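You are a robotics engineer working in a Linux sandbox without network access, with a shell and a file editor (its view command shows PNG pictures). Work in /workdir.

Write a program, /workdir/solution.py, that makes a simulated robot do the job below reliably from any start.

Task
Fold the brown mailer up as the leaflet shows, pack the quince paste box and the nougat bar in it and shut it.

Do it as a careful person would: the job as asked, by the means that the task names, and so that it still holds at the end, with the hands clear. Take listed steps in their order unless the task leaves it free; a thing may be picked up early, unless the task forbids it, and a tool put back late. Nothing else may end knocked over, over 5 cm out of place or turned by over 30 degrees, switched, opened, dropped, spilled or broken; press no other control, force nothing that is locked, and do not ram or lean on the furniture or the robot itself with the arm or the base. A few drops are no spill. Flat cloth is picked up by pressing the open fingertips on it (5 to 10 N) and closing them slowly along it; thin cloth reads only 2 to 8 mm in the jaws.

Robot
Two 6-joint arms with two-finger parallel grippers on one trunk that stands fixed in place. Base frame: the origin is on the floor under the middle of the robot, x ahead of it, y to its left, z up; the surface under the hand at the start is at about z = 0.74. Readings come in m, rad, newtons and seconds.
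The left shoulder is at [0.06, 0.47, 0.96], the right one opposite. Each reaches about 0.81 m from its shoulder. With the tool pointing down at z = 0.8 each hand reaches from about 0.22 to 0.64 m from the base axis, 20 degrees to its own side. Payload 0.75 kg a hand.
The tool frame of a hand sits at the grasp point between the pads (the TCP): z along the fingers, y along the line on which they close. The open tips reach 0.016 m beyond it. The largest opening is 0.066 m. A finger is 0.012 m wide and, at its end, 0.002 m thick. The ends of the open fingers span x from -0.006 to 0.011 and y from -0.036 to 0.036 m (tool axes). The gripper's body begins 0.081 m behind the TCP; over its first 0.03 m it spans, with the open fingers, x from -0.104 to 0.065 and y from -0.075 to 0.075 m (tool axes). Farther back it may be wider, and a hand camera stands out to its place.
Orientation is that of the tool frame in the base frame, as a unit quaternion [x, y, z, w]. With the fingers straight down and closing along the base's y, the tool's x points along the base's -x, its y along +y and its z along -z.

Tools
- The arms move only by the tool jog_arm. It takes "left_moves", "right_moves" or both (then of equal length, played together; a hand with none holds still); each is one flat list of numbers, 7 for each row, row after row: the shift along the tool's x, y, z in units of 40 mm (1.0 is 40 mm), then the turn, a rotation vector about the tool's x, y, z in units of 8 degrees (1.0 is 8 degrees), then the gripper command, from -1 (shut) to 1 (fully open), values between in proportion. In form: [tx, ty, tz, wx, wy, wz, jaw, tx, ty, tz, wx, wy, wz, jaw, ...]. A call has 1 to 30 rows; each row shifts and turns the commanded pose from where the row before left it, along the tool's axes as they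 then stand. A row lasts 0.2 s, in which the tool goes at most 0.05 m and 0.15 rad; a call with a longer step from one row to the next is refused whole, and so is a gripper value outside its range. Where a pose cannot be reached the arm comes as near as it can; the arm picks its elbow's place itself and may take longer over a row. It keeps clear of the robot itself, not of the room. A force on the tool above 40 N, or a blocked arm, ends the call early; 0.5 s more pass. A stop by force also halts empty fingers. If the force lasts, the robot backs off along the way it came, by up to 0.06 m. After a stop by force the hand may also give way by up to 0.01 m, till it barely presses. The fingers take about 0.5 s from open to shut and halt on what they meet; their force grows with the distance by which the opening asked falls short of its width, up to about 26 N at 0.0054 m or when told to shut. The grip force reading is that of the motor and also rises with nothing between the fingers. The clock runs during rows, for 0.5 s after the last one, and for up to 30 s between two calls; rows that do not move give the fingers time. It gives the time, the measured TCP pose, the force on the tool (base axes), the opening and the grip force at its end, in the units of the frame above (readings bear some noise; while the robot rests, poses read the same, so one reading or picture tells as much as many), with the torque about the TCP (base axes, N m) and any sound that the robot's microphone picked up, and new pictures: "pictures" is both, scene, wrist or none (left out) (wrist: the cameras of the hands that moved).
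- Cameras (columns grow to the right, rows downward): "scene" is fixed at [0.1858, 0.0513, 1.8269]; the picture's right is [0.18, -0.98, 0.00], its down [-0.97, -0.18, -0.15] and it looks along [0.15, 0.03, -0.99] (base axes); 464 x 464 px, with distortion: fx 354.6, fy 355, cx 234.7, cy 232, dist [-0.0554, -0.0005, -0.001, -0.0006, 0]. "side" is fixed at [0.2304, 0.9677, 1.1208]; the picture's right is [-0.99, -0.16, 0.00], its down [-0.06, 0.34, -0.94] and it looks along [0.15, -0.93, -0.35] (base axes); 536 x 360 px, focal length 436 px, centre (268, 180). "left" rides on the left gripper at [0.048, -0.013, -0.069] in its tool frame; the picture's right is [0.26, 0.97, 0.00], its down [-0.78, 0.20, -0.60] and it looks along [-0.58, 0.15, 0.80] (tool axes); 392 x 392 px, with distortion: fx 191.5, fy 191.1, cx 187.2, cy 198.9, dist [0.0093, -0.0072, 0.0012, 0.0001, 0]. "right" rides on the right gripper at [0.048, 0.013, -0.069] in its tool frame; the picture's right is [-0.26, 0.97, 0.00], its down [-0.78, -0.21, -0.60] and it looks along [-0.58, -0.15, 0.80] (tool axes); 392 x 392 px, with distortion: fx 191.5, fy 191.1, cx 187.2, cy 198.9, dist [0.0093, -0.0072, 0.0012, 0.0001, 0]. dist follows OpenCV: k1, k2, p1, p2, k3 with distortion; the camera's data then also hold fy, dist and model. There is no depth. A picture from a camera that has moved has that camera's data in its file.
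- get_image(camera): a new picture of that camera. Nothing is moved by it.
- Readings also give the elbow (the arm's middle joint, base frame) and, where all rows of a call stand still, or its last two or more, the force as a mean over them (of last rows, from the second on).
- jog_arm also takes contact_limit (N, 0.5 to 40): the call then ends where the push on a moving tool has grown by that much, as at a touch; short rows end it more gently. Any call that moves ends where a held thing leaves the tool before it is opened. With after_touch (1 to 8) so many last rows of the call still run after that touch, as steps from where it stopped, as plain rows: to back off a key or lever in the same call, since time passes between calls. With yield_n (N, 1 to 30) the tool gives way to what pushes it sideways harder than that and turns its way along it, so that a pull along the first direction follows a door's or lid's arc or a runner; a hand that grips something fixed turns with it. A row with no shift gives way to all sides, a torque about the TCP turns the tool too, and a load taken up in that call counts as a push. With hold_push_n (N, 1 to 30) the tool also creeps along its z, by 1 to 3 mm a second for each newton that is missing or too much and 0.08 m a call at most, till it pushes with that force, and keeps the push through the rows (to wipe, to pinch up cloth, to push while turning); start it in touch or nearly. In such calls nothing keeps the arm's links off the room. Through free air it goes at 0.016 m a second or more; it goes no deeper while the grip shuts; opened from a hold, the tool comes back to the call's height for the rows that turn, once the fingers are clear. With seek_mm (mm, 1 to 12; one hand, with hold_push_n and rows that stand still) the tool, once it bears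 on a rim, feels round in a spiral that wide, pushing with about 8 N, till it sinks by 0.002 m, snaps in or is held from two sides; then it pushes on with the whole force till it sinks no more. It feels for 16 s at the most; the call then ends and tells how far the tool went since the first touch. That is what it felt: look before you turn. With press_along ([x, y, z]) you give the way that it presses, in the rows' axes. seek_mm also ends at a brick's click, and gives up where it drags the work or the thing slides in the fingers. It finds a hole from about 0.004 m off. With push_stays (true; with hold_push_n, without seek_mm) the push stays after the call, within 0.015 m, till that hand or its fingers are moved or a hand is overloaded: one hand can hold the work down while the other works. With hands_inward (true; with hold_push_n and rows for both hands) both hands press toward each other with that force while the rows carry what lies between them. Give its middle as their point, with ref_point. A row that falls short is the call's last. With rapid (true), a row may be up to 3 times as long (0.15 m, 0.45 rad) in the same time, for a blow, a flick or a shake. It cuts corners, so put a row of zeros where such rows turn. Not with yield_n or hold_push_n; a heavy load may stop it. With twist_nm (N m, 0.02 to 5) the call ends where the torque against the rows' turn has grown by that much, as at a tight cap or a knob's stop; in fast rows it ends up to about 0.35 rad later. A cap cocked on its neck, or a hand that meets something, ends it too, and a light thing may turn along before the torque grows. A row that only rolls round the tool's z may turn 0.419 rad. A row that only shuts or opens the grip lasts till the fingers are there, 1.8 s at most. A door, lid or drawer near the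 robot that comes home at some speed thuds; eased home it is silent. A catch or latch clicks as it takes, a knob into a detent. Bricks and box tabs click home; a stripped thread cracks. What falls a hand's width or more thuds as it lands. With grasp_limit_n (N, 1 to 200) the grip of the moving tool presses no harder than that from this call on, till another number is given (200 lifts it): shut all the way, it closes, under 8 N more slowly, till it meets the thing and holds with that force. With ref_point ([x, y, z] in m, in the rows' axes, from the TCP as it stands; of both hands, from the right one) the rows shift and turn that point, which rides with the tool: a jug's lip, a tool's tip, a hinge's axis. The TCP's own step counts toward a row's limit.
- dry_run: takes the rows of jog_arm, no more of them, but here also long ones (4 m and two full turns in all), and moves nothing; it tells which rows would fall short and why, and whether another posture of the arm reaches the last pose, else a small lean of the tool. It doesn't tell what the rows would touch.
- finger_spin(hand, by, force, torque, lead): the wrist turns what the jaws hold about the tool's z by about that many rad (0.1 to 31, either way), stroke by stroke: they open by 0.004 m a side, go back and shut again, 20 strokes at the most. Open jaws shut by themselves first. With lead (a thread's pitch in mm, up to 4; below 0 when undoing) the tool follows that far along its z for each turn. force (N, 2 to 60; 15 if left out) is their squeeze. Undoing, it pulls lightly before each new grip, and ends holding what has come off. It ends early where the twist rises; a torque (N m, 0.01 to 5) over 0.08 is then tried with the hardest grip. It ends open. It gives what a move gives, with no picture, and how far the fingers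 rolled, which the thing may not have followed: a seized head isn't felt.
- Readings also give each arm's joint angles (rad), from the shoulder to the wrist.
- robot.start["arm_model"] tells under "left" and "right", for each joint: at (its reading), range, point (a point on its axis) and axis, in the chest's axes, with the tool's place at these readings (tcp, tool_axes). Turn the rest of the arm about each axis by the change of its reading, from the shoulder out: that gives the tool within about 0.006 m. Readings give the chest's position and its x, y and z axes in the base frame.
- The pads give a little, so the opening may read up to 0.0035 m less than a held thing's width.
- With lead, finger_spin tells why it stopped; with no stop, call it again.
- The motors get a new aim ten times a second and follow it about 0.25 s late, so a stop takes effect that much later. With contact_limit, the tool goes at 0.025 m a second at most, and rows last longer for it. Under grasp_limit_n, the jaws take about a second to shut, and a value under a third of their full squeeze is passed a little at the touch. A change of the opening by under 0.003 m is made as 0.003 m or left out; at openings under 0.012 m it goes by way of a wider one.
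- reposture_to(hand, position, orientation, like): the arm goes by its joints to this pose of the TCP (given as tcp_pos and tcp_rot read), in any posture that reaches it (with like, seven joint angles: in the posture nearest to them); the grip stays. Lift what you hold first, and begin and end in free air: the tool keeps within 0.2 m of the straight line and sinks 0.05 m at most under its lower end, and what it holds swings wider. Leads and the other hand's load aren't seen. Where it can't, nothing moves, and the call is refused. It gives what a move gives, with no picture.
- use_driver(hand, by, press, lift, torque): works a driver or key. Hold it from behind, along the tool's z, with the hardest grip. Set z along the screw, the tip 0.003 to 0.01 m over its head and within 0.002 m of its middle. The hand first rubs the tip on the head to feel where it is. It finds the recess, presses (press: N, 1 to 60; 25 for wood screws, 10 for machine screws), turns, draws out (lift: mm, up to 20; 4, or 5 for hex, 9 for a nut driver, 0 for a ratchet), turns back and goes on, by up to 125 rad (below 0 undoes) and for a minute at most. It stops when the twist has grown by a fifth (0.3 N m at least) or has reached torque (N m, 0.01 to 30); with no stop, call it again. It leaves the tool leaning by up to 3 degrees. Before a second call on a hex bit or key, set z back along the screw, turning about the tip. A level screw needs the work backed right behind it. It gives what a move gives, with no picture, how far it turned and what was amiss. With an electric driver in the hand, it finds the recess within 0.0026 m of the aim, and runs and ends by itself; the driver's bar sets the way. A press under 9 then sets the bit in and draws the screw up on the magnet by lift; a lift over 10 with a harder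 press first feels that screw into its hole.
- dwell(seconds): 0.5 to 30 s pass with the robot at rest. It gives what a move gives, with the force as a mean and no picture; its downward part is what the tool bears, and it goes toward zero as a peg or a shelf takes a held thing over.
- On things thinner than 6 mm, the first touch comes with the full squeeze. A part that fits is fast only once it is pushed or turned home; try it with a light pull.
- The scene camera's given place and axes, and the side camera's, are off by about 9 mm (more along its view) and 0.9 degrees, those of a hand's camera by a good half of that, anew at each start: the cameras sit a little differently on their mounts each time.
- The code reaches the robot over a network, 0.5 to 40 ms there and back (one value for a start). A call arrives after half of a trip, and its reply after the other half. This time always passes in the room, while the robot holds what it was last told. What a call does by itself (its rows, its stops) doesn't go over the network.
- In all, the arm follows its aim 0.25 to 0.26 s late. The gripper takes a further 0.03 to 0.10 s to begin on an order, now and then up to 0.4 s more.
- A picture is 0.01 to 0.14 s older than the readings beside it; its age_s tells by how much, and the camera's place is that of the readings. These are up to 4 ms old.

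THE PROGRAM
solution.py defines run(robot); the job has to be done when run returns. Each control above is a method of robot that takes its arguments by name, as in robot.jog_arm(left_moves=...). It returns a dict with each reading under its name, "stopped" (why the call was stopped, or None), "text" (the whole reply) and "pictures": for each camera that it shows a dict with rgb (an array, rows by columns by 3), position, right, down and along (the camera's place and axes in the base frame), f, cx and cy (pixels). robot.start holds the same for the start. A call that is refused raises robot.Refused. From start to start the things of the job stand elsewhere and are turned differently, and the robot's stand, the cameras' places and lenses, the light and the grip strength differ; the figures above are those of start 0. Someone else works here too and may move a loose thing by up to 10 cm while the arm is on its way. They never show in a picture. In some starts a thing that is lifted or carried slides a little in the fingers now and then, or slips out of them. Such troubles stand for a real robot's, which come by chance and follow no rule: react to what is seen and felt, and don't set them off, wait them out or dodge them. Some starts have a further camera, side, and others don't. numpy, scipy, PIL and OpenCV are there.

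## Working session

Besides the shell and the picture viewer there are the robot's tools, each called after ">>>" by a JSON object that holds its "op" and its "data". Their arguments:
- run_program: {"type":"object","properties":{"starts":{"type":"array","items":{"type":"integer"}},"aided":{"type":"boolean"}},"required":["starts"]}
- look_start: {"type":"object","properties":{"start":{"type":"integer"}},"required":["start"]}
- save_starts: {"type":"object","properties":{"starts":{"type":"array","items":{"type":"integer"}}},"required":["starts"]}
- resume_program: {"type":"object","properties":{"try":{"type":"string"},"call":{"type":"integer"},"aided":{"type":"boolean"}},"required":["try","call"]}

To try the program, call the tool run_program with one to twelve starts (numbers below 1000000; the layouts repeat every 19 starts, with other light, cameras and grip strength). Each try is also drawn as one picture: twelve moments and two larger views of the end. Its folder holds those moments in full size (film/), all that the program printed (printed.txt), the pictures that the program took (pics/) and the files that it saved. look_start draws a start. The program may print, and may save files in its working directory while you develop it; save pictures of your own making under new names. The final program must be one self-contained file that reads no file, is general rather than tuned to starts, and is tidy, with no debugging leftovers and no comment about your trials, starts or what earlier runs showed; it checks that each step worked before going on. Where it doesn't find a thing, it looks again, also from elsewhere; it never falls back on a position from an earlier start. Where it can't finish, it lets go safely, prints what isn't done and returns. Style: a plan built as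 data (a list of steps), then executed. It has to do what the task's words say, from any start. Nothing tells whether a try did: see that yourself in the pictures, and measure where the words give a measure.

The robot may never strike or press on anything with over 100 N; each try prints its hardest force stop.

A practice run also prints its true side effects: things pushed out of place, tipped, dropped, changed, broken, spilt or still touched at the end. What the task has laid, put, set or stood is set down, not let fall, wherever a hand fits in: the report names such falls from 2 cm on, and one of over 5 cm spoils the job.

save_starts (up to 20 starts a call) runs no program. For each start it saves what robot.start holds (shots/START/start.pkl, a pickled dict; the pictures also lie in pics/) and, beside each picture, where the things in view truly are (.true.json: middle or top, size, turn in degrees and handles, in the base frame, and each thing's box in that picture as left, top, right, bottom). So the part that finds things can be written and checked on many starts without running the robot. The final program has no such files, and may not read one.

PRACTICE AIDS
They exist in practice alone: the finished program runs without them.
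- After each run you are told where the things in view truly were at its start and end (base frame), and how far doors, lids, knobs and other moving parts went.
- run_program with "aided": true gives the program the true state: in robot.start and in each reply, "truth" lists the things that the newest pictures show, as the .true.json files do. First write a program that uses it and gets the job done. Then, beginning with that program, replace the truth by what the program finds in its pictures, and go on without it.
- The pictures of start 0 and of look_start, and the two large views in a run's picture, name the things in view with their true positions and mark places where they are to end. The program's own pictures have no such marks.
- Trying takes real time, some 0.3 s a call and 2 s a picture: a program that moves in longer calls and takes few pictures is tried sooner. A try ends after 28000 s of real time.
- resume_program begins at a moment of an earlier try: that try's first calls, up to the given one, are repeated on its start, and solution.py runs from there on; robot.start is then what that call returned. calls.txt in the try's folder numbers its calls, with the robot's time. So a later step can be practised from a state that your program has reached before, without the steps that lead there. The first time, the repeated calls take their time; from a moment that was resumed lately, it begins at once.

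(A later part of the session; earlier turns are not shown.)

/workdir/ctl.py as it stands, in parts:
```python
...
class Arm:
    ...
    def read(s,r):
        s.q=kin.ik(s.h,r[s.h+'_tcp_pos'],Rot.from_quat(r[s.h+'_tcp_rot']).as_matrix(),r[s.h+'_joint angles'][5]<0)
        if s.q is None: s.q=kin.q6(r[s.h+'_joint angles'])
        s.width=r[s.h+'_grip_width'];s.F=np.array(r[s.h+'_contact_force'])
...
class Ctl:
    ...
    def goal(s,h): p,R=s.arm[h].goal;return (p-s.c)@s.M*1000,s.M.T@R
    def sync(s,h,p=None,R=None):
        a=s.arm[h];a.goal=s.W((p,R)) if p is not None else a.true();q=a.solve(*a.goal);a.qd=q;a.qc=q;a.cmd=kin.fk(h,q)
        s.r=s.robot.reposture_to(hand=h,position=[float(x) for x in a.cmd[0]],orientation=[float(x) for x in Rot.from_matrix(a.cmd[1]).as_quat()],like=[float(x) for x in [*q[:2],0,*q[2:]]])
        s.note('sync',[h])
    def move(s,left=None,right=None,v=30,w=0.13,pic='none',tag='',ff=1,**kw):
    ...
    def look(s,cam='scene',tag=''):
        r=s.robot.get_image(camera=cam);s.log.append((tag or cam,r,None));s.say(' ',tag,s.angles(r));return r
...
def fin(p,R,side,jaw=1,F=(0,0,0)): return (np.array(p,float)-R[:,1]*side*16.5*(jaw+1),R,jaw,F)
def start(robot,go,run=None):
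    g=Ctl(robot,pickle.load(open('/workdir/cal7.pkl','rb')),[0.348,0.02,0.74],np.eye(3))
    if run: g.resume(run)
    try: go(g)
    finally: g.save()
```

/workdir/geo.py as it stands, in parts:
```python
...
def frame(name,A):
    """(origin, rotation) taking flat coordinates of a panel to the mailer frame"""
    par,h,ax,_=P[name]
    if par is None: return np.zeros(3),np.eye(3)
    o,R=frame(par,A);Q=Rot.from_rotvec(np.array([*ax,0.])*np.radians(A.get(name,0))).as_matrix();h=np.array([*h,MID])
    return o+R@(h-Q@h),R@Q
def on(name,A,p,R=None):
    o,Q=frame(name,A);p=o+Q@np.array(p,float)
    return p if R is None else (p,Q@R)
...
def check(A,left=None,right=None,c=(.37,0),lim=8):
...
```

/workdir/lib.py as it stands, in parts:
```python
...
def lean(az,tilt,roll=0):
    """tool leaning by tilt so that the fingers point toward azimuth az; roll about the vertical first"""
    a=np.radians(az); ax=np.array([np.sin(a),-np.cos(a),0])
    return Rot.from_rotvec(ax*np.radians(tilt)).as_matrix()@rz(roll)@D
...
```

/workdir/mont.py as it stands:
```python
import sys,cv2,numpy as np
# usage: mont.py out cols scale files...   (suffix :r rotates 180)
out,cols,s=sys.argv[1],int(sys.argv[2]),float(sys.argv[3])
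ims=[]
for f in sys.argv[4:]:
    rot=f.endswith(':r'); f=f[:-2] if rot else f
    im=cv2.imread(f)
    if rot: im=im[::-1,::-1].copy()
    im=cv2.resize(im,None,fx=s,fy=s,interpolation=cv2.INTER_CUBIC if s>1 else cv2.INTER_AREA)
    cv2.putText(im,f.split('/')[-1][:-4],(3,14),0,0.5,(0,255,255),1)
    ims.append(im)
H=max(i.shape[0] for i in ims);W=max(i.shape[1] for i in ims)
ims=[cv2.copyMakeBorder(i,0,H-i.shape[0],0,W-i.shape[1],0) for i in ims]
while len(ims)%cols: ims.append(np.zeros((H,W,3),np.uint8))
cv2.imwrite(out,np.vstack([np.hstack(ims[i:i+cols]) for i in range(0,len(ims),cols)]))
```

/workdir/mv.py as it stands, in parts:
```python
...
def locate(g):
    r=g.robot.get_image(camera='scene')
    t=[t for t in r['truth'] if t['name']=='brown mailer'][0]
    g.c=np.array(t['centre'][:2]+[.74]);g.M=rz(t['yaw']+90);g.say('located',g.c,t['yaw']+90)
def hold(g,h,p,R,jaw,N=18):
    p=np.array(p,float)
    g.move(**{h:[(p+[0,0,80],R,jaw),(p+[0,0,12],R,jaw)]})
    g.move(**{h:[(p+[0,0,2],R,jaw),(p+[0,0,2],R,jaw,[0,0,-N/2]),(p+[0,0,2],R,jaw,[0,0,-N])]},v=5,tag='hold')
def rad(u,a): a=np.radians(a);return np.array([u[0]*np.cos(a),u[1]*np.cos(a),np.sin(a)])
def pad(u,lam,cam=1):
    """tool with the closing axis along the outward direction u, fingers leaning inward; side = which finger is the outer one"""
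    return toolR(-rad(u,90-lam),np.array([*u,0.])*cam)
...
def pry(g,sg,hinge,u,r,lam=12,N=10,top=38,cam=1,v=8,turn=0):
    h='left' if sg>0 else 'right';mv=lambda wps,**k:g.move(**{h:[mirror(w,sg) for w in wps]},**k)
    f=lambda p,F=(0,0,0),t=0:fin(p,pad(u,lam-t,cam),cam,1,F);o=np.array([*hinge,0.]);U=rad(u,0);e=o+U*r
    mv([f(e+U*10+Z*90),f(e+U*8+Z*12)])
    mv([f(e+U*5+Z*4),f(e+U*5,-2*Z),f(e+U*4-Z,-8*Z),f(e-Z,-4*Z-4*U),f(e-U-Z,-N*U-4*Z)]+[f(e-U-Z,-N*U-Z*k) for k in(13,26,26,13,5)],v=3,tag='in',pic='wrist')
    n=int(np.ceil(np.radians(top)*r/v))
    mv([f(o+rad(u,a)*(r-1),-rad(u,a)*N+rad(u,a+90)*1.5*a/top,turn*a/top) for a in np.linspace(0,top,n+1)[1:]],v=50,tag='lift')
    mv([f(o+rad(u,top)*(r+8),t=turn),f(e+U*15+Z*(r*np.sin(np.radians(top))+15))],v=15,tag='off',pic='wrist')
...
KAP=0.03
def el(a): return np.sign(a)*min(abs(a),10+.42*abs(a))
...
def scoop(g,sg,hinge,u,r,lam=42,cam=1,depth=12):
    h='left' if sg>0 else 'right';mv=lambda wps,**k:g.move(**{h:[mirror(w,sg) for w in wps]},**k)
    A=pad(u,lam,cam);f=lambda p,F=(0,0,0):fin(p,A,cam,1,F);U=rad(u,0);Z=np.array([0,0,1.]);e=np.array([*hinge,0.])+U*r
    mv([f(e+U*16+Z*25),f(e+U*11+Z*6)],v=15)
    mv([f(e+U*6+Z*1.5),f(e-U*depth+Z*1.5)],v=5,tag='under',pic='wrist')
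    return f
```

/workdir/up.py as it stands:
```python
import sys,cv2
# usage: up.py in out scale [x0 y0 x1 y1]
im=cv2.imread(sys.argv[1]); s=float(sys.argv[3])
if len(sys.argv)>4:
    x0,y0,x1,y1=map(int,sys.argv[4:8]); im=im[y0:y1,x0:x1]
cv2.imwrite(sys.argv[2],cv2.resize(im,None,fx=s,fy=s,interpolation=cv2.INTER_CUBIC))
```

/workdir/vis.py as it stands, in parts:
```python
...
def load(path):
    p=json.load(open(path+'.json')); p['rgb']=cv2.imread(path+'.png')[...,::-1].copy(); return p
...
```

```bash
cd /workdir && cat > st.py <<'EOF'
from mv import *
def unhold(g,h,up=80):
    p,R=g.goal(h);j=g.arm[h].jaw
    g.move(**{h:[(p+[0,0,1],R,j),(p+[0,0,12],R,j),(p+[0,0,up],R,j)]})
def back1(g):
    H=lean(0,0,179);H0=lean(90,30,90)
    g.sync('right',[150,-100,150],H0);g.sync('left',[150,200,150],D)
    hold(g,'right',[175,-55,3],H0,1,20)
    pry(g,1,(182,82),(0,1),52.4,12,10,35)
    u=(0,1);o=np.array([182,82,1.5]);f=scoop(g,1,(182,82),u,52.4);A=pad(u,42)
    tip=lambda a:o+rad(u,a)*52-rad(u,48)*15-rad(u,a+90)*1.5
    g.move(left=[f(tip(a)) for a in(20,30,40,48)],v=5,tag='up')
    g.move(left=[fin(o+rad(u,48)*r-rad(u,138)*2,A,1,j) for r,j in((37,0.3),(15,-.3))],v=5,tag='slide')
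    g.move(left=[(o+rad(u,48)*15,A,j) for j in(-.6,-1,-1,-1)],tag='pinch',pic='wrist')
    g.move(right=[([175,-55,5],H0,1),([175,-65,40],H0,1),([-15,-30,60],H,1)],w=.14)
    hold(g,'right',[-15,-15,0],H,1,20)
    R0=frame('wingL',dict(wingL=48))[1].T@A
    g.move(left=[(*on('wingL',dict(back=b,lid=l,wingL=w),[182,97,1.5],R0),-1) for b,l,w in((15,-8,45),(35,-15,35),(60,-20,18),(80,-20,5),(102,-20,0))],v=8,w=.08,tag='lifted',pic='wrist')
    g.r=g.robot.dwell(seconds=8)
    S=dict(back=54,lid=-3)
    g.move(left=[(*on('wingL',dict(back=b,lid=l),[182,97,1.5],R0),-1) for b,l in((80,-12),(54,-3))],v=8,w=.08,tag='back')
    g.move(left=[(*on('lid',S,[182,y,1.5],R0),0) for y in(97,97,170)],v=20,tag='open',pic='wrist')
    return R0
def drag(g,h,to,yaw=0,N=20):
    """move the blank so that its centre is at base position to"""
    p,R=g.goal(h);j=g.arm[h].jaw
    Q=g.M.T@rz(yaw);d=(np.array([*to,.74])-g.c)@g.M*1000
    g.move(**{h:[(d+Q@p,Q@R,j,[0,0,-N])]},v=10,w=.03,tag='drag')
def sweep(o,u,r,a,lam,depth=12,kap=0):
    """outer fingertip position and force that hold a flap at angle a"""
    p=o+rad(u,a)*r-rad(u,max(a,90-lam))*depth-rad(u,a+90)*1.5
    p[2]=max(p[2],1.5)
    return p,rad(u,a+90)*kap*el(a)/(r-depth*(a>90-lam))
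def front(g):
    HF=lean(90,25,-90)
    g.sync('right',[20,-70,90],HF)
    hold(g,'right',[30,-58,0],HF,.2,20)
    u=(-1,0)
    g.sync('left',[-90,40,130],pad(u,12,-1))
    pry(g,1,(-56.5,-22),u,61.3,12,10,30,cam=-1)
    o=np.array([-56.5,35,1.5]);A=lambda lam:rx(-15)@pad(u,lam,-1)
    g.move(left=[fin([-135,35,30],A(28),-1),fin([-130,35,6],A(28),-1)],v=15)
    g.move(left=[fin([-125,35,2],A(28),-1),fin([-106,35,2],A(28),-1)],v=5,tag='under',pic='wrist')
    for aa in((20,30,40,50,60),(70,80,90,100),(110,120,130,140,148)):
        w=[]
        for a in aa:
            lam=np.interp(a,[60,120],[28,15]);p,F=sweep(o,u,61.3,a,lam,kap=KAP*180)
            w.append(fin(p,A(lam),-1,np.interp(a,[60,120],[1,0]),F))
        g.move(left=w,v=6,tag=f'push {a}',pic='wrist');g.look('side')
    g.r=g.robot.dwell(seconds=11);g.look('side')
    w=[]
    for a in(135,120,105,90,75):
        p,F=sweep(o,u,61.3,a,15);w.append(fin(p,A(15),-1,0 if a>110 else 1))
    g.move(left=w+[fin(p+[-5,0,70],A(15),-1)],v=10,tag='ease',pic='wrist');g.look('side')
EOF
cat > solution.py <<'EOF'
import sys; sys.path.insert(0,'/workdir')
from st import *
def run(robot): start(robot,go)
def go(g):
    back1(g)
    locate(g)
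    drag(g,'right',(0.41,0.02))
    unhold(g,'right')
    locate(g)
    front(g)
EOF
python3 - <<'EOF'
from st import *
u=(-1,0);o=np.array([-56.5,35,1.5]);A=lambda lam:rx(-15)@pad(u,lam,-1)
HF=([30,-58,0],lean(90,25,-90),.2)
print(check(dict(back=48),fin([-120,-22,0],pad(u,12,-1),-1),HF,(.41,.02)))
print(check(dict(back=48),fin([-135,35,3],A(28),-1),HF,(.41,.02)))
for a in (20,60,90,120,148):
    lam=np.interp(a,[60,120],[28,15]);p,F=sweep(o,u,61.3,a,lam,kap=KAP*180)
    print(a,p,F,check(dict(back=48,front=a),fin(p,A(lam),-1,np.interp(a,[60,120],[1,0]),F),HF,(.41,.02)))
EOF
```

```text
L:m21 q3=72 q456=[-13, 55, -17] f-/front=2 f-/table=-0 R:m20 q3=77 q456=[29, 40, 111] f+/floor=-5 f+/back=1 f+/bearR=5 f+/table=-2 f-/floor=-5 f-/table=-2 rail/wingR=7 hands f+/rail=14
L:m37 q3=110 q456=[-60, 24, 35] f-/table=1 rail/deck=2 R:m20 q3=77 q456=[29, 40, 111] f+/floor=-5 f+/back=1 f+/bearR=5 f+/table=-2 f-/floor=-5 f-/table=-2 rail/wingR=7 hands f+/f-=72
20 [-108.983   35.      10.461] [ 0.554 -0.     1.523] L:m37 q3=108 q456=[-55, 24, 27] f-/front=-1 R:m20 q3=77 q456=[29, 40, 111] f+/floor=-5 f+/back=1 f+/bearR=5 f+/table=-2 f-/floor=-5 f-/table=-2 rail/wingR=7 hands dummy/rail=55
60 [-82.815  35.     43.242] [ 2.685 -0.     1.55 ] L:m40 q3=105 q456=[-44, 26, 13] f-/front=-1 R:m20 q3=77 q456=[29, 40, 111] f+/floor=-5 f+/back=1 f+/bearR=5 f+/table=-2 f-/floor=-5 f-/table=-2 rail/wingR=7 hands f+/cam=54
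90 [-58.   35.   50.8] [ 5.236 -0.     0.   ] L:m39 q3=99 q456=[-22, 27, -12] f-/front=-0 R:m20 q3=77 q456=[29, 40, 111] f+/floor=-5 f+/back=1 f+/bearR=5 f+/table=-2 f-/floor=-5 f-/table=-2 rail/wingR=7 hands f+/cam=51
120 [-33.149  35.     44.945] [ 5.729 -0.    -3.308] L:m35 q3=93 q456=[-6, 32, -31] f-/front=-1 R:m20 q3=77 q456=[29, 40, 111] f+/floor=-5 f+/back=1 f+/bearR=5 f+/table=-2 f-/floor=-5 f-/table=-2 rail/wingR=7 hands dummy/cam=43
148 [-15.486  35.     28.897] [ 4.188 -0.    -6.703] L:m32 q3=90 q456=[-5, 31, -33] f-/front=-1 R:m20 q3=77 q456=[29, 40, 111] f+/floor=-5 f+/back=1 f+/bearR=5 f+/table=-2 f-/floor=-5 f-/front=-4 f-/fearR=-4 f-/table=-2 rail/wingR=7 hands dummy/f-=45
```

>>> {"op": "run_program", "data": {"starts": [7], "aided": true}}

```text
start 7: the program ran to its end; ended at 98 s after 44 calls; force stops 0; side effects: gift box is still touched; picture: runs/022_start7/film.png
truly, at the start (base frame, m): brown mailer middle [0.348, 0.02, 0.741], turned -90.0 degrees; quince paste box middle [0.379, -0.353, 0.749], turned -91.0 degrees; brown mailer inside top [0.352, 0.02, 0.743], turned -90.0 degrees; nougat bar middle [0.384, 0.422, 0.749], turned 41.0 degrees; brown mailer left inner wall middle [0.348, 0.214, 0.741], turned to 0.0 degrees (shut 90.0, open 0.0); brown mailer left wall top middle [0.348, 0.18, 0.741], turned to 0.0 degrees (shut 90.0, open 0.0); brown mailer left back ear middle [0.435, 0.135, 0.741], turned to 0.0 degrees (shut 90.0, open 0.0); brown mailer left outer wall middle [0.348, 0.145, 0.741], turned to -0.0 degrees (shut 90.0, open 0.0); brown mailer left lid wing middle [0.523, 0.125, 0.741], turned to 0.0 degrees (shut 90.0, open 0.0); brown mailer left front ear middle [0.261, 0.135, 0.741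], turned to -0.0 degrees (shut 90.0, open 0.0); brown mailer back wall middle [0.436, 0.02, 0.741], turned to -0.0 degrees (shut 90.0, open 0.0); brown mailer right front ear middle [0.261, -0.095, 0.741], turned to -0.0 degrees (shut 90.0, open 0.0); brown mailer right outer wall middle [0.348, -0.105, 0.741], turned to -0.0 degrees (shut 90.0, open 0.0); brown mailer lid middle [0.522, 0.02, 0.741], turned to -0.0 degrees (shut 90.0, open 0.0); brown mailer right wall top middle [0.348, -0.14, 0.741], turned to 0.0 degrees (shut 90.0, open 0.0); brown mailer front wall middle [0.26, 0.02, 0.741], turned to 0.0 degrees (shut 90.0, open 0.0)
truly, at the end (base frame, m): brown mailer middle [0.403, 0.028, 0.741], turned -90.0 degrees; quince paste box middle [0.379, -0.353, 0.749], turned -91.0 degrees; brown mailer inside top [0.407, 0.028, 0.743], turned -90.0 degrees; nougat bar middle [0.384, 0.422, 0.749], turned 41.0 degrees; brown mailer right outer wall middle [0.402, -0.097, 0.742], turned to 0.0 degrees (shut 90.0, open 0.0); brown mailer right back ear middle [0.482, -0.087, 0.761], turned to 0.2 degrees (shut 90.0, open 0.0); brown mailer back wall middle [0.483, 0.028, 0.762], turned to 41.3 degrees (shut 90.0, open 0.0); brown mailer right wall top middle [0.402, -0.132, 0.742], turned to -0.0 degrees (shut 90.0, open 0.0); brown mailer right front ear middle [0.316, -0.086, 0.742], turned to 0.2 degrees (shut 90.0, open 0.0); brown mailer right inner wall middle [0.402, -0.166, 0.742], turned to -0.0 degrees (shut 90.0, open 0.0); brown mailer right lid wing middle [0.548, -0.077, 0.819], turned to 0.2 degrees (shut 90.0, open 0.0); brown mailer front wall middle [0.315, 0.028, 0.742], turned to -0.0 degrees (shut 90.0, open 0.0); brown mailer lid middle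 [0.548, 0.028, 0.819], turned to -0.5 degrees (shut 90.0, open 0.0); brown mailer left front ear middle [0.316, 0.143, 0.742], turned to 0.0 degrees (shut 90.0, open 0.0); brown mailer left outer wall middle [0.403, 0.153, 0.742], turned to 0.2 degrees (shut 90.0, open 0.0); brown mailer left back ear middle [0.482, 0.143, 0.761], turned to 0.1 degrees (shut 90.0, open 0.0)
truly, parts that move: brown mailer left inner wall turns from 90 (shut) to 0 (open) degrees: 0 at the start, 0 to 0 on the way, -0 at the end; brown mailer left wall top turns from 90 (shut) to 0 (open) degrees: 0 at the start, -0.1 to 0 on the way, -0.1 at the end; brown mailer left back ear turns from 90 (shut) to 0 (open) degrees: 0 at the start, 0 to 0.1 on the way, 0.1 at the end; brown mailer left outer wall turns from 90 (shut) to 0 (open) degrees: -0 at the start, -0 to 0.5 on the way, 0.2 at the end; brown mailer left lid wing turns from 90 (shut) to 0 (open) degrees: 0 at the start, -0.5 to 47.2 on the way, 10.1 at the end; brown mailer left front ear turns from 90 (shut) to 0 (open) degrees: -0 at the start, -0 to -0 on the way, 0 at the end; brown mailer back wall turns from 90 (shut) to 0 (open) degrees: -0 at the start, -0 to 89.7 on the way, 41.3 at the end; brown mailer right front ear turns from 90 (shut) to 0 (open) degrees: -0 at the start, -0 to 0.2 on the way, 0.2 at the end
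```

```bash
cd /workdir && tail -n +17 runs/022_start7/out.txt; ls runs/022_start7/pics/*.png | tail -22
```

```text
36 lifted L[58, 100, 127] e[5.9, 3.3, 1.6] F[9, -2, -6] | M[-2, 1, 0] y1 t0 BW=90 L=-4
47 back L[134, 100, 98] e[1.1, 3.0, -3.2] F[-6, 4, 3] | M[-2, 0, 0] y1 t0 BW=50
50 open L[132, 170, 102] e[-1.1, 0.0, 0.8] F[5, -1, -6] | M[-2, 0, 0] y1 t0 BW=46 LLW=10
located [0.346 0.02  0.74 ] 1.0
52 drag R[33, -10, 2] e[-17.5, 6.1, -0.4] F[-16, -9, 22] | M[48, 9, 0] y0 t0 BW=41 LLW=10
53  R[52, -15, 84] e[1.2, 0.4, 2.1] F[-1, 0, -5] | M[55, 7, 0] y0 t0 BW=41 LLW=10
located [0.401 0.027 0.74 ] 0.0
57 sync R[14, -75, 64] e[-5.9, -4.7, -25.9] F[7, 6, -2] | M0 BW=41 LLW=10
59  R[30, -57, 12] e[-0.3, 0.7, -0.4] F[-2, -2, 2] | M0 BW=41 LLW=10
60 hold R[29, -56, 4] e[-0.7, 1.6, 2.1] F[0, -1, 21] | M[0, 1, 0] y0 t0 BW=41 LLW=10
63 sync L[-94, 49, 107] e[-3.7, 9.2, -23.5] F[-1, 0, -3] | M[0, 1, 0] y0 t0 BW=41
65  L[-93, -21, 19] e[0.4, 0.8, -0.0] F[1, -2, 1] | M[0, 1, 0] y0 t0 BW=41
68 in L[-84, -21, 4] e[0.2, 0.7, -1.5] F[-10, 8, 6] | M[1, 1, 0] y0 t0 BW=41
70 lift L[-63, -16, 38] e[13.0, 5.7, 0.6] F[-1, 2, -3] | M[2, 1, 0] y0 t0 BW=41
71 off L[-100, -22, 54] e[0.2, 0.1, 1.6] F[4, -7, -2] | M[2, 1, 0] y0 t0 BW=41
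73  L[-101, 36, 23] e[0.3, -2.8, 2.1] F[-2, 2, 3] | M[2, 1, 0] y0 t0 BW=41
75 under L[-79, 37, 18] e[-1.7, -1.9, 1.3] F[-3, 4, 5] | M[2, 1, 0] y0 t0 BW=41
77 push 60 L[-50, 39, 63] e[3.6, -0.2, 5.1] F[-1, 2, -4] | M[2, 1, 0] y0 t0 BW=41
   M[2, 1, 0] y0 t0 BW=41
79 push 100 L[-22, 40, 59] e[6.2, 2.7, 1.8] F[-4, 4, 1] | M[2, 1, 0] y0 t0 BW=41
   M[2, 1, 0] y0 t0 BW=41
82 push 148 L[2, 41, 26] e[1.5, 5.3, -6.7] F[-5, 4, 2] | M[2, 1, 0] y0 t0 BW=41
   M[2, 1, 0] y0 t0 BW=41
   M[2, 1, 0] y0 t0 BW=41
98 ease L[-44, 37, 128] e[-0.2, -0.2, 0.8] F[-1, 0, -4] | M[2, 1, 0] y0 t0 BW=41
   M[2, 1, 0] y0 t0 BW=41
runs/022_start7/pics/000_scene.png
runs/022_start7/pics/000_side.png
runs/022_start7/pics/007_left.png
runs/022_start7/pics/010_left.png
runs/022_start7/pics/012_left.png
runs/022_start7/pics/016_left.png
runs/022_start7/pics/022_left.png
runs/022_start7/pics/027_left.png
runs/022_start7/pics/029_scene.png
runs/022_start7/pics/032_scene.png
runs/022_start7/pics/040_left.png
runs/022_start7/pics/043_left.png
runs/022_start7/pics/045_left.png
runs/022_start7/pics/046_left.png
runs/022_start7/pics/048_side.png
runs/022_start7/pics/049_left.png
runs/022_start7/pics/050_side.png
runs/022_start7/pics/051_left.png
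runs/022_start7/pics/052_side.png
runs/022_start7/pics/055_side.png
runs/022_start7/pics/056_left.png
runs/022_start7/pics/057_side.png
```

```bash
cd /workdir && python3 mont.py v/a.png 3 1 runs/022_start7/pics/{032_scene,040_left,043_left,045_left,048_side,052_side}.png
```

```text
(no output)
```

View /workdir/v/a.png

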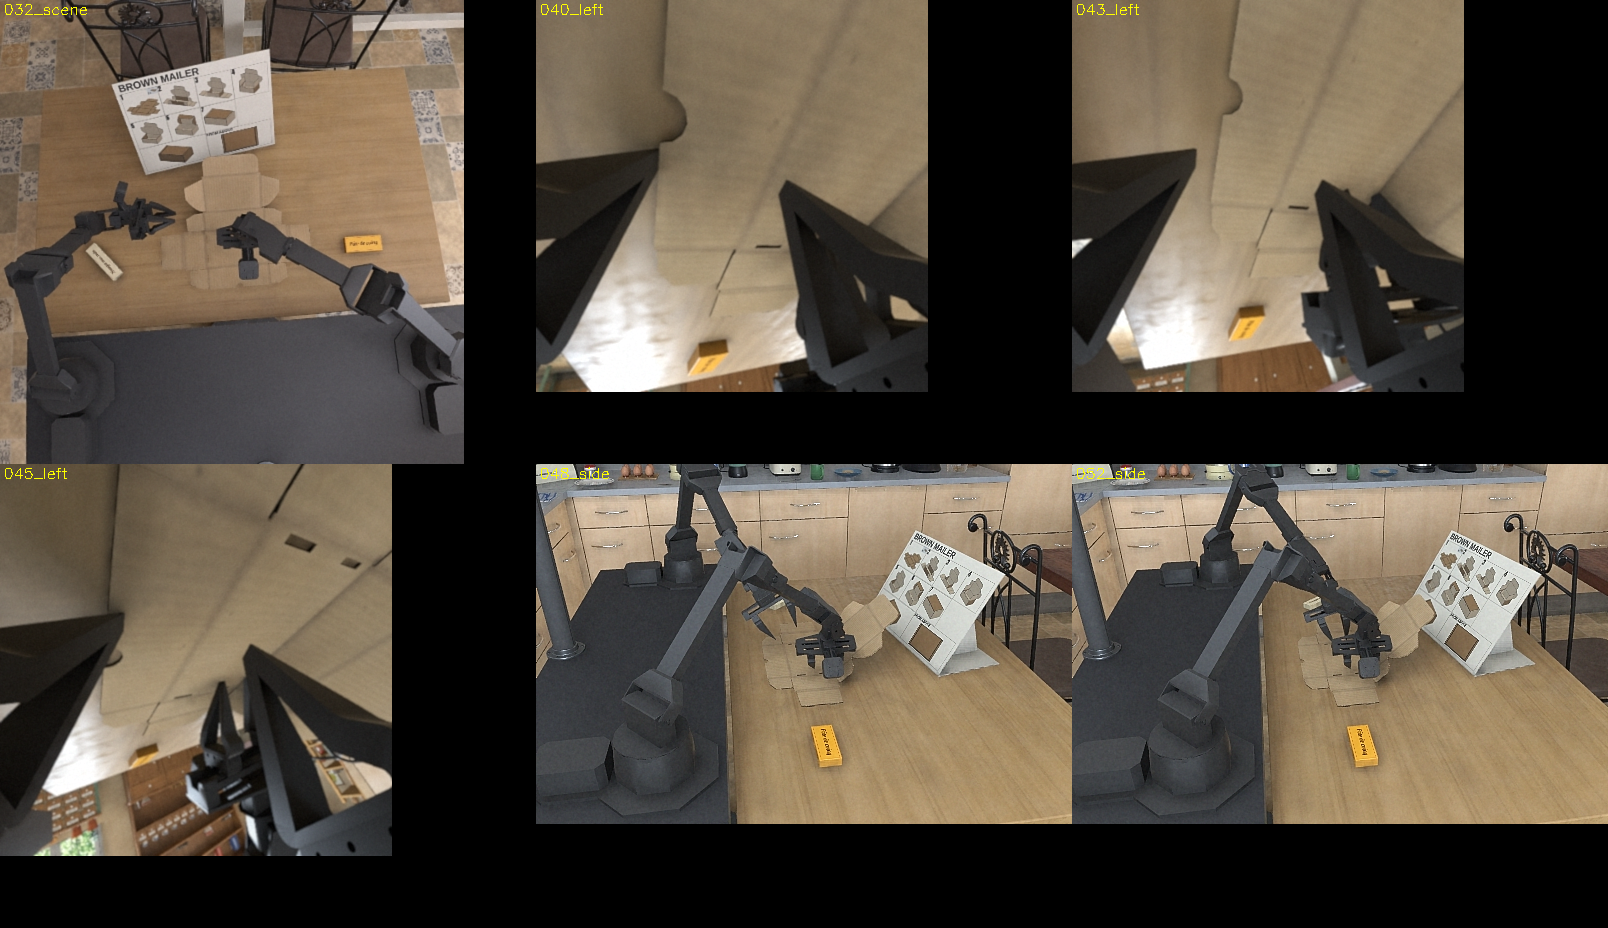

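```bash
cd /workdir && python3 up.py runs/022_start7/pics/040_left.png v/a.png 7 70 80 190 220; cat runs/022_start7/calls.txt | sed -n 24,36p; python3 - <<'EOF'
import pickle,numpy as np
L=pickle.load(open('runs/022_start7/log.pkl','rb'))
for tag,r,a in L:
    if tag in('in','lift','off'):
        print(tag,r['clock'],[(t['name'][13:],t['now']) for t in r['truth'] if 'now' in t and 'front' in t['name']],r['left_grip_width'])
EOF
```

```text
24 53.4 s get_image
25 57.2 s reposture_to
26 58.8 s jog_arm
27 60.1 s jog_arm
28 63.0 s reposture_to
29 64.7 s jog_arm
30 68.2 s jog_arm
31 69.8 s jog_arm
32 70.9 s jog_arm
33 72.9 s jog_arm
34 74.6 s jog_arm
35 77.2 s jog_arm
36 77.2 s get_image
in 11.9 [] 0.0661
lift 13.5 [] 0.0661
off 14.6 [] 0.0661
in 68.2 [('front wall', 0.2), ('right front ear', 0.2), ('left front ear', 0.0)] 0.0661
lift 69.8 [('front wall', -0.0), ('right front ear', 0.2), ('left front ear', 0.0)] 0.0658
off 70.9 [('front wall', -0.0), ('right front ear', 0.2), ('left front ear', 0.0)] 0.0658
```

View /workdir/v/a.png

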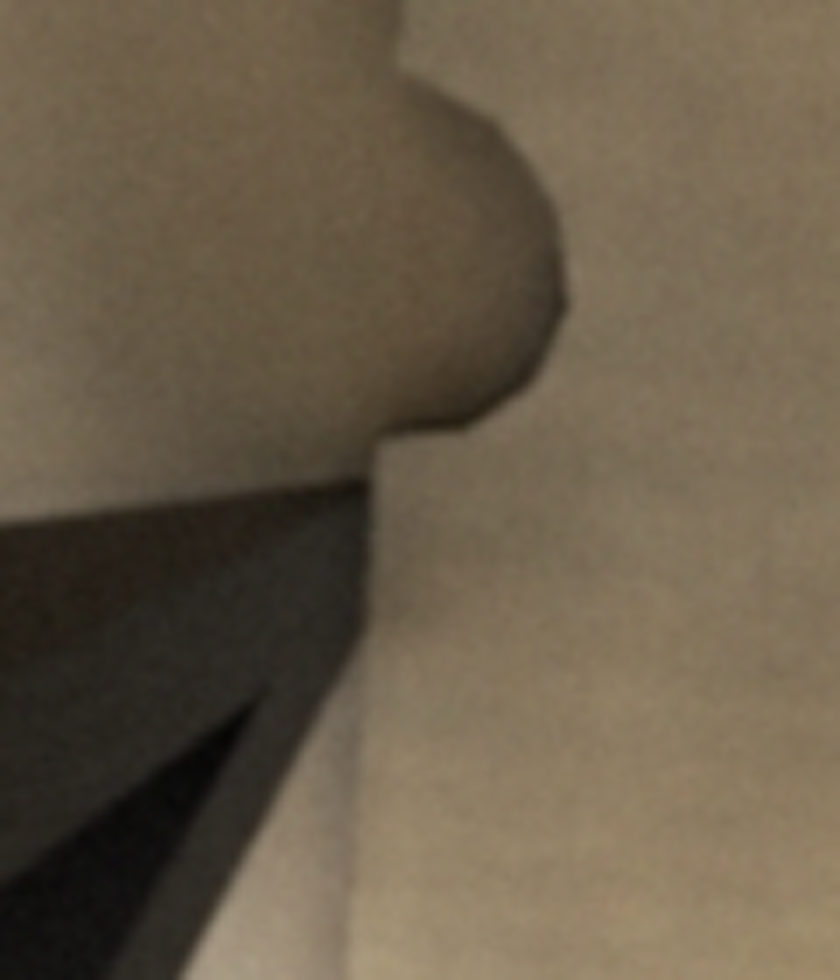

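```bash
cd /workdir && cat >> st.py <<'EOF'
def setpose(g,x,y,yaw=0): g.c=np.array([x,y,.74]);g.M=rz(yaw)
def now(g,name):
    return [t['now'] for t in g.r['truth'] if t['name']=='brown mailer '+name]
EOF
cat > solution.py <<'EOF'
import sys; sys.path.insert(0,'/workdir')
from st import *
def run(robot): start(robot,go,'022_start7')
def go(g):
    setpose(g,.401,.027)
    u=(-1,0);cam=-1;r=61.3
    for y,lam,N in((-22,12,10),(-35,12,14),(-35,22,14)):
        f=lambda p,F=(0,0,0),t=0:fin(p,pad(u,lam-t,cam),cam,1,F);o=np.array([-56.5,y,0.]);U=rad(u,0);e=o+U*r
        mv=lambda w,**k:g.move(left=w,**k)
        mv([f(e+U*12+Z*40),f(e+U*8+Z*12)])
        mv([f(e+U*5+Z*4),f(e+U*5,-2*Z),f(e+U*4-Z,-8*Z),f(e-Z,-4*Z-4*U),f(e-U-Z,-N*U-4*Z)]+[f(e-U-Z,-N*U-Z*k) for k in(13,26,26,13,5)],v=3,tag='in',pic='wrist')
        for a in(0,3,6,10,15,20,25,30):
            mv([f(o+rad(u,a)*(r-1),-rad(u,a)*N+rad(u,a+90)*KAP*180*a/r)],v=50,tag=f'lift {a}')
            g.say('    ',now(g,'front wall'))
            if a>8 and now(g,'front wall')[0]<1: break
        mv([f(o+rad(u,30)*(r+8)),f(e+U*15+Z*45)],v=15,tag='off',pic='wrist')
        locate(g)
EOF
```

```text
(no output)
```

>>> {"op": "resume_program", "data": {"try": "022_start7", "call": 29, "aided": true}}

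```text
start 7: the program ran to its end; ended at 98 s after 33 calls; force stops 0; side effects: gift box is still touched; picture: runs/023_start7/film.png
truly, at the start (base frame, m): brown mailer middle [0.348, 0.02, 0.741], turned -90.0 degrees; quince paste box middle [0.379, -0.353, 0.749], turned -91.0 degrees; brown mailer inside top [0.352, 0.02, 0.743], turned -90.0 degrees; nougat bar middle [0.384, 0.422, 0.749], turned 41.0 degrees; brown mailer left inner wall middle [0.348, 0.214, 0.741], turned to 0.0 degrees (shut 90.0, open 0.0); brown mailer left wall top middle [0.348, 0.18, 0.741], turned to 0.0 degrees (shut 90.0, open 0.0); brown mailer left back ear middle [0.435, 0.135, 0.741], turned to 0.0 degrees (shut 90.0, open 0.0); brown mailer left outer wall middle [0.348, 0.145, 0.741], turned to -0.0 degrees (shut 90.0, open 0.0); brown mailer left lid wing middle [0.523, 0.125, 0.741], turned to 0.0 degrees (shut 90.0, open 0.0); brown mailer left front ear middle [0.261, 0.135, 0.741], turned to -0.0 degrees (shut 90.0, open 0.0); brown mailer back wall middle [0.436, 0.02, 0.741], turned to -0.0 degrees (shut 90.0, open 0.0); brown mailer right front ear middle [0.261, -0.095, 0.741], turned to -0.0 degrees (shut 90.0, open 0.0); brown mailer right outer wall middle [0.348, -0.105, 0.741], turned to -0.0 degrees (shut 90.0, open 0.0); brown mailer lid middle [0.522, 0.02, 0.741], turned to -0.0 degrees (shut 90.0, open 0.0); brown mailer right wall top middle [0.348, -0.14, 0.741], turned to 0.0 degrees (shut 90.0, open 0.0); brown mailer front wall middle [0.26, 0.02, 0.741], turned to 0.0 degrees (shut 90.0, open 0.0)
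truly, at the end (base frame, m): brown mailer middle [0.411, 0.027, 0.741], turned -92.0 degrees; quince paste box middle [0.379, -0.353, 0.749], turned -91.0 degrees; brown mailer inside top [0.415, 0.027, 0.743], turned -92.0 degrees; nougat bar middle [0.384, 0.422, 0.749], turned 41.0 degrees; brown mailer right outer wall middle [0.407, -0.098, 0.742], turned to 0.2 degrees (shut 90.0, open 0.0); brown mailer right back ear middle [0.486, -0.09, 0.761], turned to 0.2 degrees (shut 90.0, open 0.0); brown mailer front wall middle [0.324, 0.03, 0.744], turned to 4.4 degrees (shut 90.0, open 0.0); brown mailer back wall middle [0.491, 0.025, 0.762], turned to 41.4 degrees (shut 90.0, open 0.0); brown mailer right wall top middle [0.406, -0.132, 0.742], turned to -0.0 degrees (shut 90.0, open 0.0); brown mailer right front ear middle [0.321, -0.085, 0.744], turned to 0.2 degrees (shut 90.0, open 0.0); brown mailer right inner wall middle [0.404, -0.167, 0.742], turned to -0.0 degrees (shut 90.0, open 0.0); brown mailer right lid wing middle [0.553, -0.083, 0.82], turned to 0.2 degrees (shut 90.0, open 0.0); brown mailer lid middle [0.556, 0.022, 0.819], turned to -0.5 degrees (shut 90.0, open 0.0); brown mailer left front ear middle [0.329, 0.145, 0.744], turned to 0.0 degrees (shut 90.0, open 0.0); brown mailer left back ear middle [0.494, 0.14, 0.761], turned to 0.1 degrees (shut 90.0, open 0.0); brown mailer left outer wall middle [0.415, 0.152, 0.742], turned to 0.1 degrees (shut 90.0, open 0.0)
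truly, parts that move: brown mailer left inner wall turns from 90 (shut) to 0 (open) degrees: 0 at the start, 0 to 0 on the way, -0 at the end; brown mailer left wall top turns from 90 (shut) to 0 (open) degrees: 0 at the start, -0.1 to 0 on the way, -0.1 at the end; brown mailer left back ear turns from 90 (shut) to 0 (open) degrees: 0 at the start, 0 to 0.1 on the way, 0.1 at the end; brown mailer left outer wall turns from 90 (shut) to 0 (open) degrees: -0 at the start, -0 to 0.5 on the way, 0.1 at the end; brown mailer left lid wing turns from 90 (shut) to 0 (open) degrees: 0 at the start, -0.5 to 47.2 on the way, 10.1 at the end; brown mailer left front ear turns from 90 (shut) to 0 (open) degrees: -0 at the start, -0 to -0 on the way, 0 at the end; brown mailer back wall turns from 90 (shut) to 0 (open) degrees: -0 at the start, -0 to 89.7 on the way, 41.4 at the end; brown mailer right front ear turns from 90 (shut) to 0 (open) degrees: -0 at the start, -0 to 0.2 on the way, 0.2 at the end
```

```bash
cd /workdir && cat runs/023_start7/out.txt | cut -c1-110
```

```text
65 resumed after  L[-40, -14, 19] e[0.4, 0.7, -0.1] F[0, -2, 1] R[83, -49, 4] e[-0.2, 1.6, 2.4] F[0, -1, 25] |
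66  L[-94, -21, 19] e[-0.1, 0.7, -0.2] F[-2, 5, 2] | M[0, 1, 0] y0 t0 BW=41
70 in L[-84, -22, 5] e[0.1, 0.3, -1.3] F[-10, 1, 9] | M[1, 1, 0] y0 t0 BW=41
70 lift 0 L[-84, -22, 5] e[0.1, 0.1, -2.2] F[-11, 3, -2] | M[1, 1, 0] y0 t0 BW=41
     [0.3]
71 lift 3 L[-84, -22, 8] e[0.0, 0.2, -1.8] F[-9, 0, -4] | M[1, 1, 0] y0 t0 BW=41 FW=4
     [3.6]
72 lift 6 L[-84, -22, 11] e[0.0, 0.1, -2.3] F[-9, 1, -5] | M[1, 1, 0] y0 t0 BW=41 FW=6
     [6.1]
72 lift 10 L[-83, -22, 14] e[0.1, 0.2, -3.0] F[-8, -1, -5] | M[1, 1, 0] y0 t0 BW=41 FW=9
     [9.4]
73 lift 15 L[-82, -21, 18] e[-0.0, 0.9, -4.0] F[-8, 0, -6] | M[2, 1, 1] y0 t0 BW=41 FW=13
     [13.0]
74 lift 20 L[-67, -17, 31] e[14.0, 4.8, 3.1] F[0, 2, -3] | M[2, 1, 0] y0 t0 BW=41
     [-0.0]
75 off L[-100, -22, 53] e[0.6, -0.5, 1.6] F[3, -7, -3] | M[2, 1, 0] y0 t0 BW=41
located [0.403 0.028 0.74 ] 0.0
76  L[-93, -34, 20] e[0.9, 0.8, 1.0] F[-3, 7, 1] | M0 BW=41
80 in L[-85, -34, 4] e[-0.6, 1.2, -1.8] F[-17, 10, 7] | M0 BW=41
80 lift 0 L[-83, -35, 6] e[1.8, 0.3, -0.9] F[-12, 3, -1] | M[3, 0, 0] y0 t0 BW=41 FW=2
     [1.5]
81 lift 3 L[-82, -35, 9] e[2.4, -0.2, -1.4] F[-9, -1, -5] | M[4, -1, 0] y0 t0 BW=41 FW=4
     [3.6]
82 lift 6 L[-81, -35, 12] e[2.8, -0.5, -1.7] F[-10, -3, -5] | M[4, -1, 0] y0 t0 BW=41 FW=6
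     [6.3]
83 lift 10 L[-81, -35, 16] e[2.6, -0.4, -1.8] F[-8, -3, -5] | M[4, -1, 0] y0 t0 BW=41 FW=10
     [9.8]
83 lift 15 L[-80, -34, 20] e[2.8, 1.1, -2.8] F[-9, 1, -5] | M[5, -1, 1] y-1 t0 BW=41 FW=14
     [13.9]
84 lift 20 L[-78, -33, 23] e[2.6, 1.9, -4.7] F[-10, 0, -5] | M[5, -1, 1] y-1 t0 BW=41 FW=17
     [16.7]
85 lift 25 L[-58, -27, 35] e[21.3, 8.1, 2.3] F[0, 0, -3] | M[5, -1, 0] y-1 t0 BW=41
     [0.7]
86 off L[-101, -35, 54] e[-0.1, 0.4, 1.8] F[4, -7, -2] | M[5, -1, 0] y-1 t0 BW=41
located [0.408 0.027 0.74 ] -1.0
87  L[-94, -37, 27] e[0.9, -2.4, 2.5] F[-1, 0, 0] | M[0, 0, 0] y-1 t0 BW=41
91 in L[-86, -36, 10] e[-0.1, -0.6, -1.3] F[-16, 7, 6] | M[0, 0, 0] y-1 t0 BW=41
92 lift 0 L[-86, -36, 10] e[-0.1, -0.6, -2.3] F[-13, 4, -1] | M[1, 0, 0] y-1 t0 BW=41
     [0.7]
92 lift 3 L[-86, -36, 14] e[-0.2, -0.7, -1.0] F[-12, 0, -4] | M[1, 0, 0] y-1 t0 BW=41 FW=5
     [4.7]
93 lift 6 L[-85, -37, 17] e[0.5, -1.6, -1.2] F[-10, -5, -4] | M[1, 0, 0] y-1 t0 BW=41 FW=7
     [7.3]
94 lift 10 L[-85, -37, 22] e[0.6, -1.9, -0.8] F[-10, -3, -4] | M[1, 0, 0] y-1 t0 BW=41 FW=11
     [11.3]
95 lift 15 L[-84, -36, 26] e[0.6, -0.7, -1.8] F[-10, -2, -6] | M[2, 0, 0] y-1 t0 BW=41 FW=15
     [15.1]
95 lift 20 L[-82, -34, 29] e[0.2, 0.6, -4.0] F[-10, -1, -5] | M[3, 0, 0] y-2 t0 BW=41 FW=18
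     [17.8]
96 lift 25 L[-81, -34, 34] e[-0.1, 0.9, -4.0] F[-11, -1, -4] | M[3, 0, 0] y-2 t0 BW=41 FW=22
     [22.3]
97 lift 30 L[-59, -26, 43] e[19.1, 9.4, 0.6] F[0, 1, -4] | M[3, 0, 0] y-2 t0 BW=41 FW=4
     [4.4]
98 off L[-103, -35, 58] e[-0.5, 0.3, 0.8] F[3, -7, -3] | M[3, 0, 0] y-2 t0 BW=41 FW=4
located [0.411 0.027 0.74 ] -2.0
```

```bash
cd /workdir && python3 - <<'EOF'
s=open('solution.py').read()
s=s.replace("((-22,12,10),(-35,12,14),(-35,22,14))","((-30,5,10),(-30,30,10),(-30,5,6))")
open('solution.py','w').write(s)
from st import *
u=(-1,0)
HF=([30,-58,0],lean(90,25,-90),.2)
for lam in (5,30): print(check(dict(back=41),fin([-128,-30,0],pad(u,lam,-1),-1),HF,(.401,.027)))
EOF
```

```text
L:m20 q3=70 q456=[-5, 58, -23] f+/floor=4 f+/front=3 f+/table=6 f-/table=-0 R:m21 q3=77 q456=[29, 40, 113] f+/floor=-5 f+/back=1 f+/bearR=6 f+/table=-2 f-/floor=-5 f-/table=-2 hands f+/rail=8
L:m24 q3=81 q456=[-39, 50, 9] f-/table=-1 rail/deck=-3 R:m21 q3=77 q456=[29, 40, 113] f+/floor=-5 f+/back=1 f+/bearR=6 f+/table=-2 f-/floor=-5 f-/table=-2 hands f+/rail=33
```

>>> {"op": "resume_program", "data": {"try": "022_start7", "call": 29, "aided": true}}

```text
start 7: the program ran to its end; ended at 100 s after 36 calls; force stops 0; side effects: gift box is still touched; picture: runs/024_start7/film.png
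truly, at the start (base frame, m): brown mailer middle [0.348, 0.02, 0.741], turned -90.0 degrees; quince paste box middle [0.379, -0.353, 0.749], turned -91.0 degrees; brown mailer inside top [0.352, 0.02, 0.743], turned -90.0 degrees; nougat bar middle [0.384, 0.422, 0.749], turned 41.0 degrees; brown mailer left inner wall middle [0.348, 0.214, 0.741], turned to 0.0 degrees (shut 90.0, open 0.0); brown mailer left wall top middle [0.348, 0.18, 0.741], turned to 0.0 degrees (shut 90.0, open 0.0); brown mailer left back ear middle [0.435, 0.135, 0.741], turned to 0.0 degrees (shut 90.0, open 0.0); brown mailer left outer wall middle [0.348, 0.145, 0.741], turned to -0.0 degrees (shut 90.0, open 0.0); brown mailer left lid wing middle [0.523, 0.125, 0.741], turned to 0.0 degrees (shut 90.0, open 0.0); brown mailer left front ear middle [0.261, 0.135, 0.741], turned to -0.0 degrees (shut 90.0, open 0.0); brown mailer back wall middle [0.436, 0.02, 0.741], turned to -0.0 degrees (shut 90.0, open 0.0); brown mailer right front ear middle [0.261, -0.095, 0.741], turned to -0.0 degrees (shut 90.0, open 0.0); brown mailer right outer wall middle [0.348, -0.105, 0.741], turned to -0.0 degrees (shut 90.0, open 0.0); brown mailer lid middle [0.522, 0.02, 0.741], turned to -0.0 degrees (shut 90.0, open 0.0); brown mailer right wall top middle [0.348, -0.14, 0.741], turned to 0.0 degrees (shut 90.0, open 0.0); brown mailer front wall middle [0.26, 0.02, 0.741], turned to 0.0 degrees (shut 90.0, open 0.0)
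truly, at the end (base frame, m): brown mailer middle [0.403, 0.028, 0.741], turned -90.0 degrees; quince paste box middle [0.379, -0.353, 0.749], turned -91.0 degrees; brown mailer inside top [0.407, 0.028, 0.743], turned -90.0 degrees; nougat bar middle [0.384, 0.422, 0.749], turned 41.0 degrees; brown mailer right outer wall middle [0.403, -0.097, 0.742], turned to 0.1 degrees (shut 90.0, open 0.0); brown mailer front wall middle [0.317, 0.029, 0.749], turned to 14.8 degrees (shut 90.0, open 0.0); brown mailer right back ear middle [0.482, -0.087, 0.761], turned to 0.2 degrees (shut 90.0, open 0.0); brown mailer back wall middle [0.484, 0.028, 0.762], turned to 41.2 degrees (shut 90.0, open 0.0); brown mailer right wall top middle [0.403, -0.132, 0.742], turned to -0.0 degrees (shut 90.0, open 0.0); brown mailer right front ear middle [0.317, -0.086, 0.749], turned to 0.2 degrees (shut 90.0, open 0.0); brown mailer right inner wall middle [0.403, -0.166, 0.742], turned to -0.0 degrees (shut 90.0, open 0.0); brown mailer right lid wing middle [0.549, -0.077, 0.819], turned to 0.2 degrees (shut 90.0, open 0.0); brown mailer lid middle [0.549, 0.028, 0.819], turned to -0.5 degrees (shut 90.0, open 0.0); brown mailer left front ear middle [0.318, 0.144, 0.749], turned to 0.0 degrees (shut 90.0, open 0.0); brown mailer left back ear middle [0.483, 0.143, 0.761], turned to 0.1 degrees (shut 90.0, open 0.0); brown mailer left outer wall middle [0.404, 0.153, 0.742], turned to 0.1 degrees (shut 90.0, open 0.0)
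truly, parts that move: brown mailer left inner wall turns from 90 (shut) to 0 (open) degrees: 0 at the start, 0 to 0 on the way, 0 at the end; brown mailer left wall top turns from 90 (shut) to 0 (open) degrees: 0 at the start, 0 to 0 on the way, 0 at the end; brown mailer left back ear turns from 90 (shut) to 0 (open) degrees: 0 at the start, 0 to 0.1 on the way, 0.1 at the end; brown mailer left outer wall turns from 90 (shut) to 0 (open) degrees: -0 at the start, -0 to 0.1 on the way, 0.1 at the end; brown mailer left lid wing turns from 90 (shut) to 0 (open) degrees: 0 at the start, 0 to 0 on the way, 0 at the end; brown mailer left front ear turns from 90 (shut) to 0 (open) degrees: -0 at the start, -0 to -0 on the way, 0 at the end; brown mailer back wall turns from 90 (shut) to 0 (open) degrees: -0 at the start, -0 to 41.2 on the way, 41.2 at the end; brown mailer right front ear turns from 90 (shut) to 0 (open) degrees: -0 at the start, -0 to 0.2 on the way, 0.2 at the end
```

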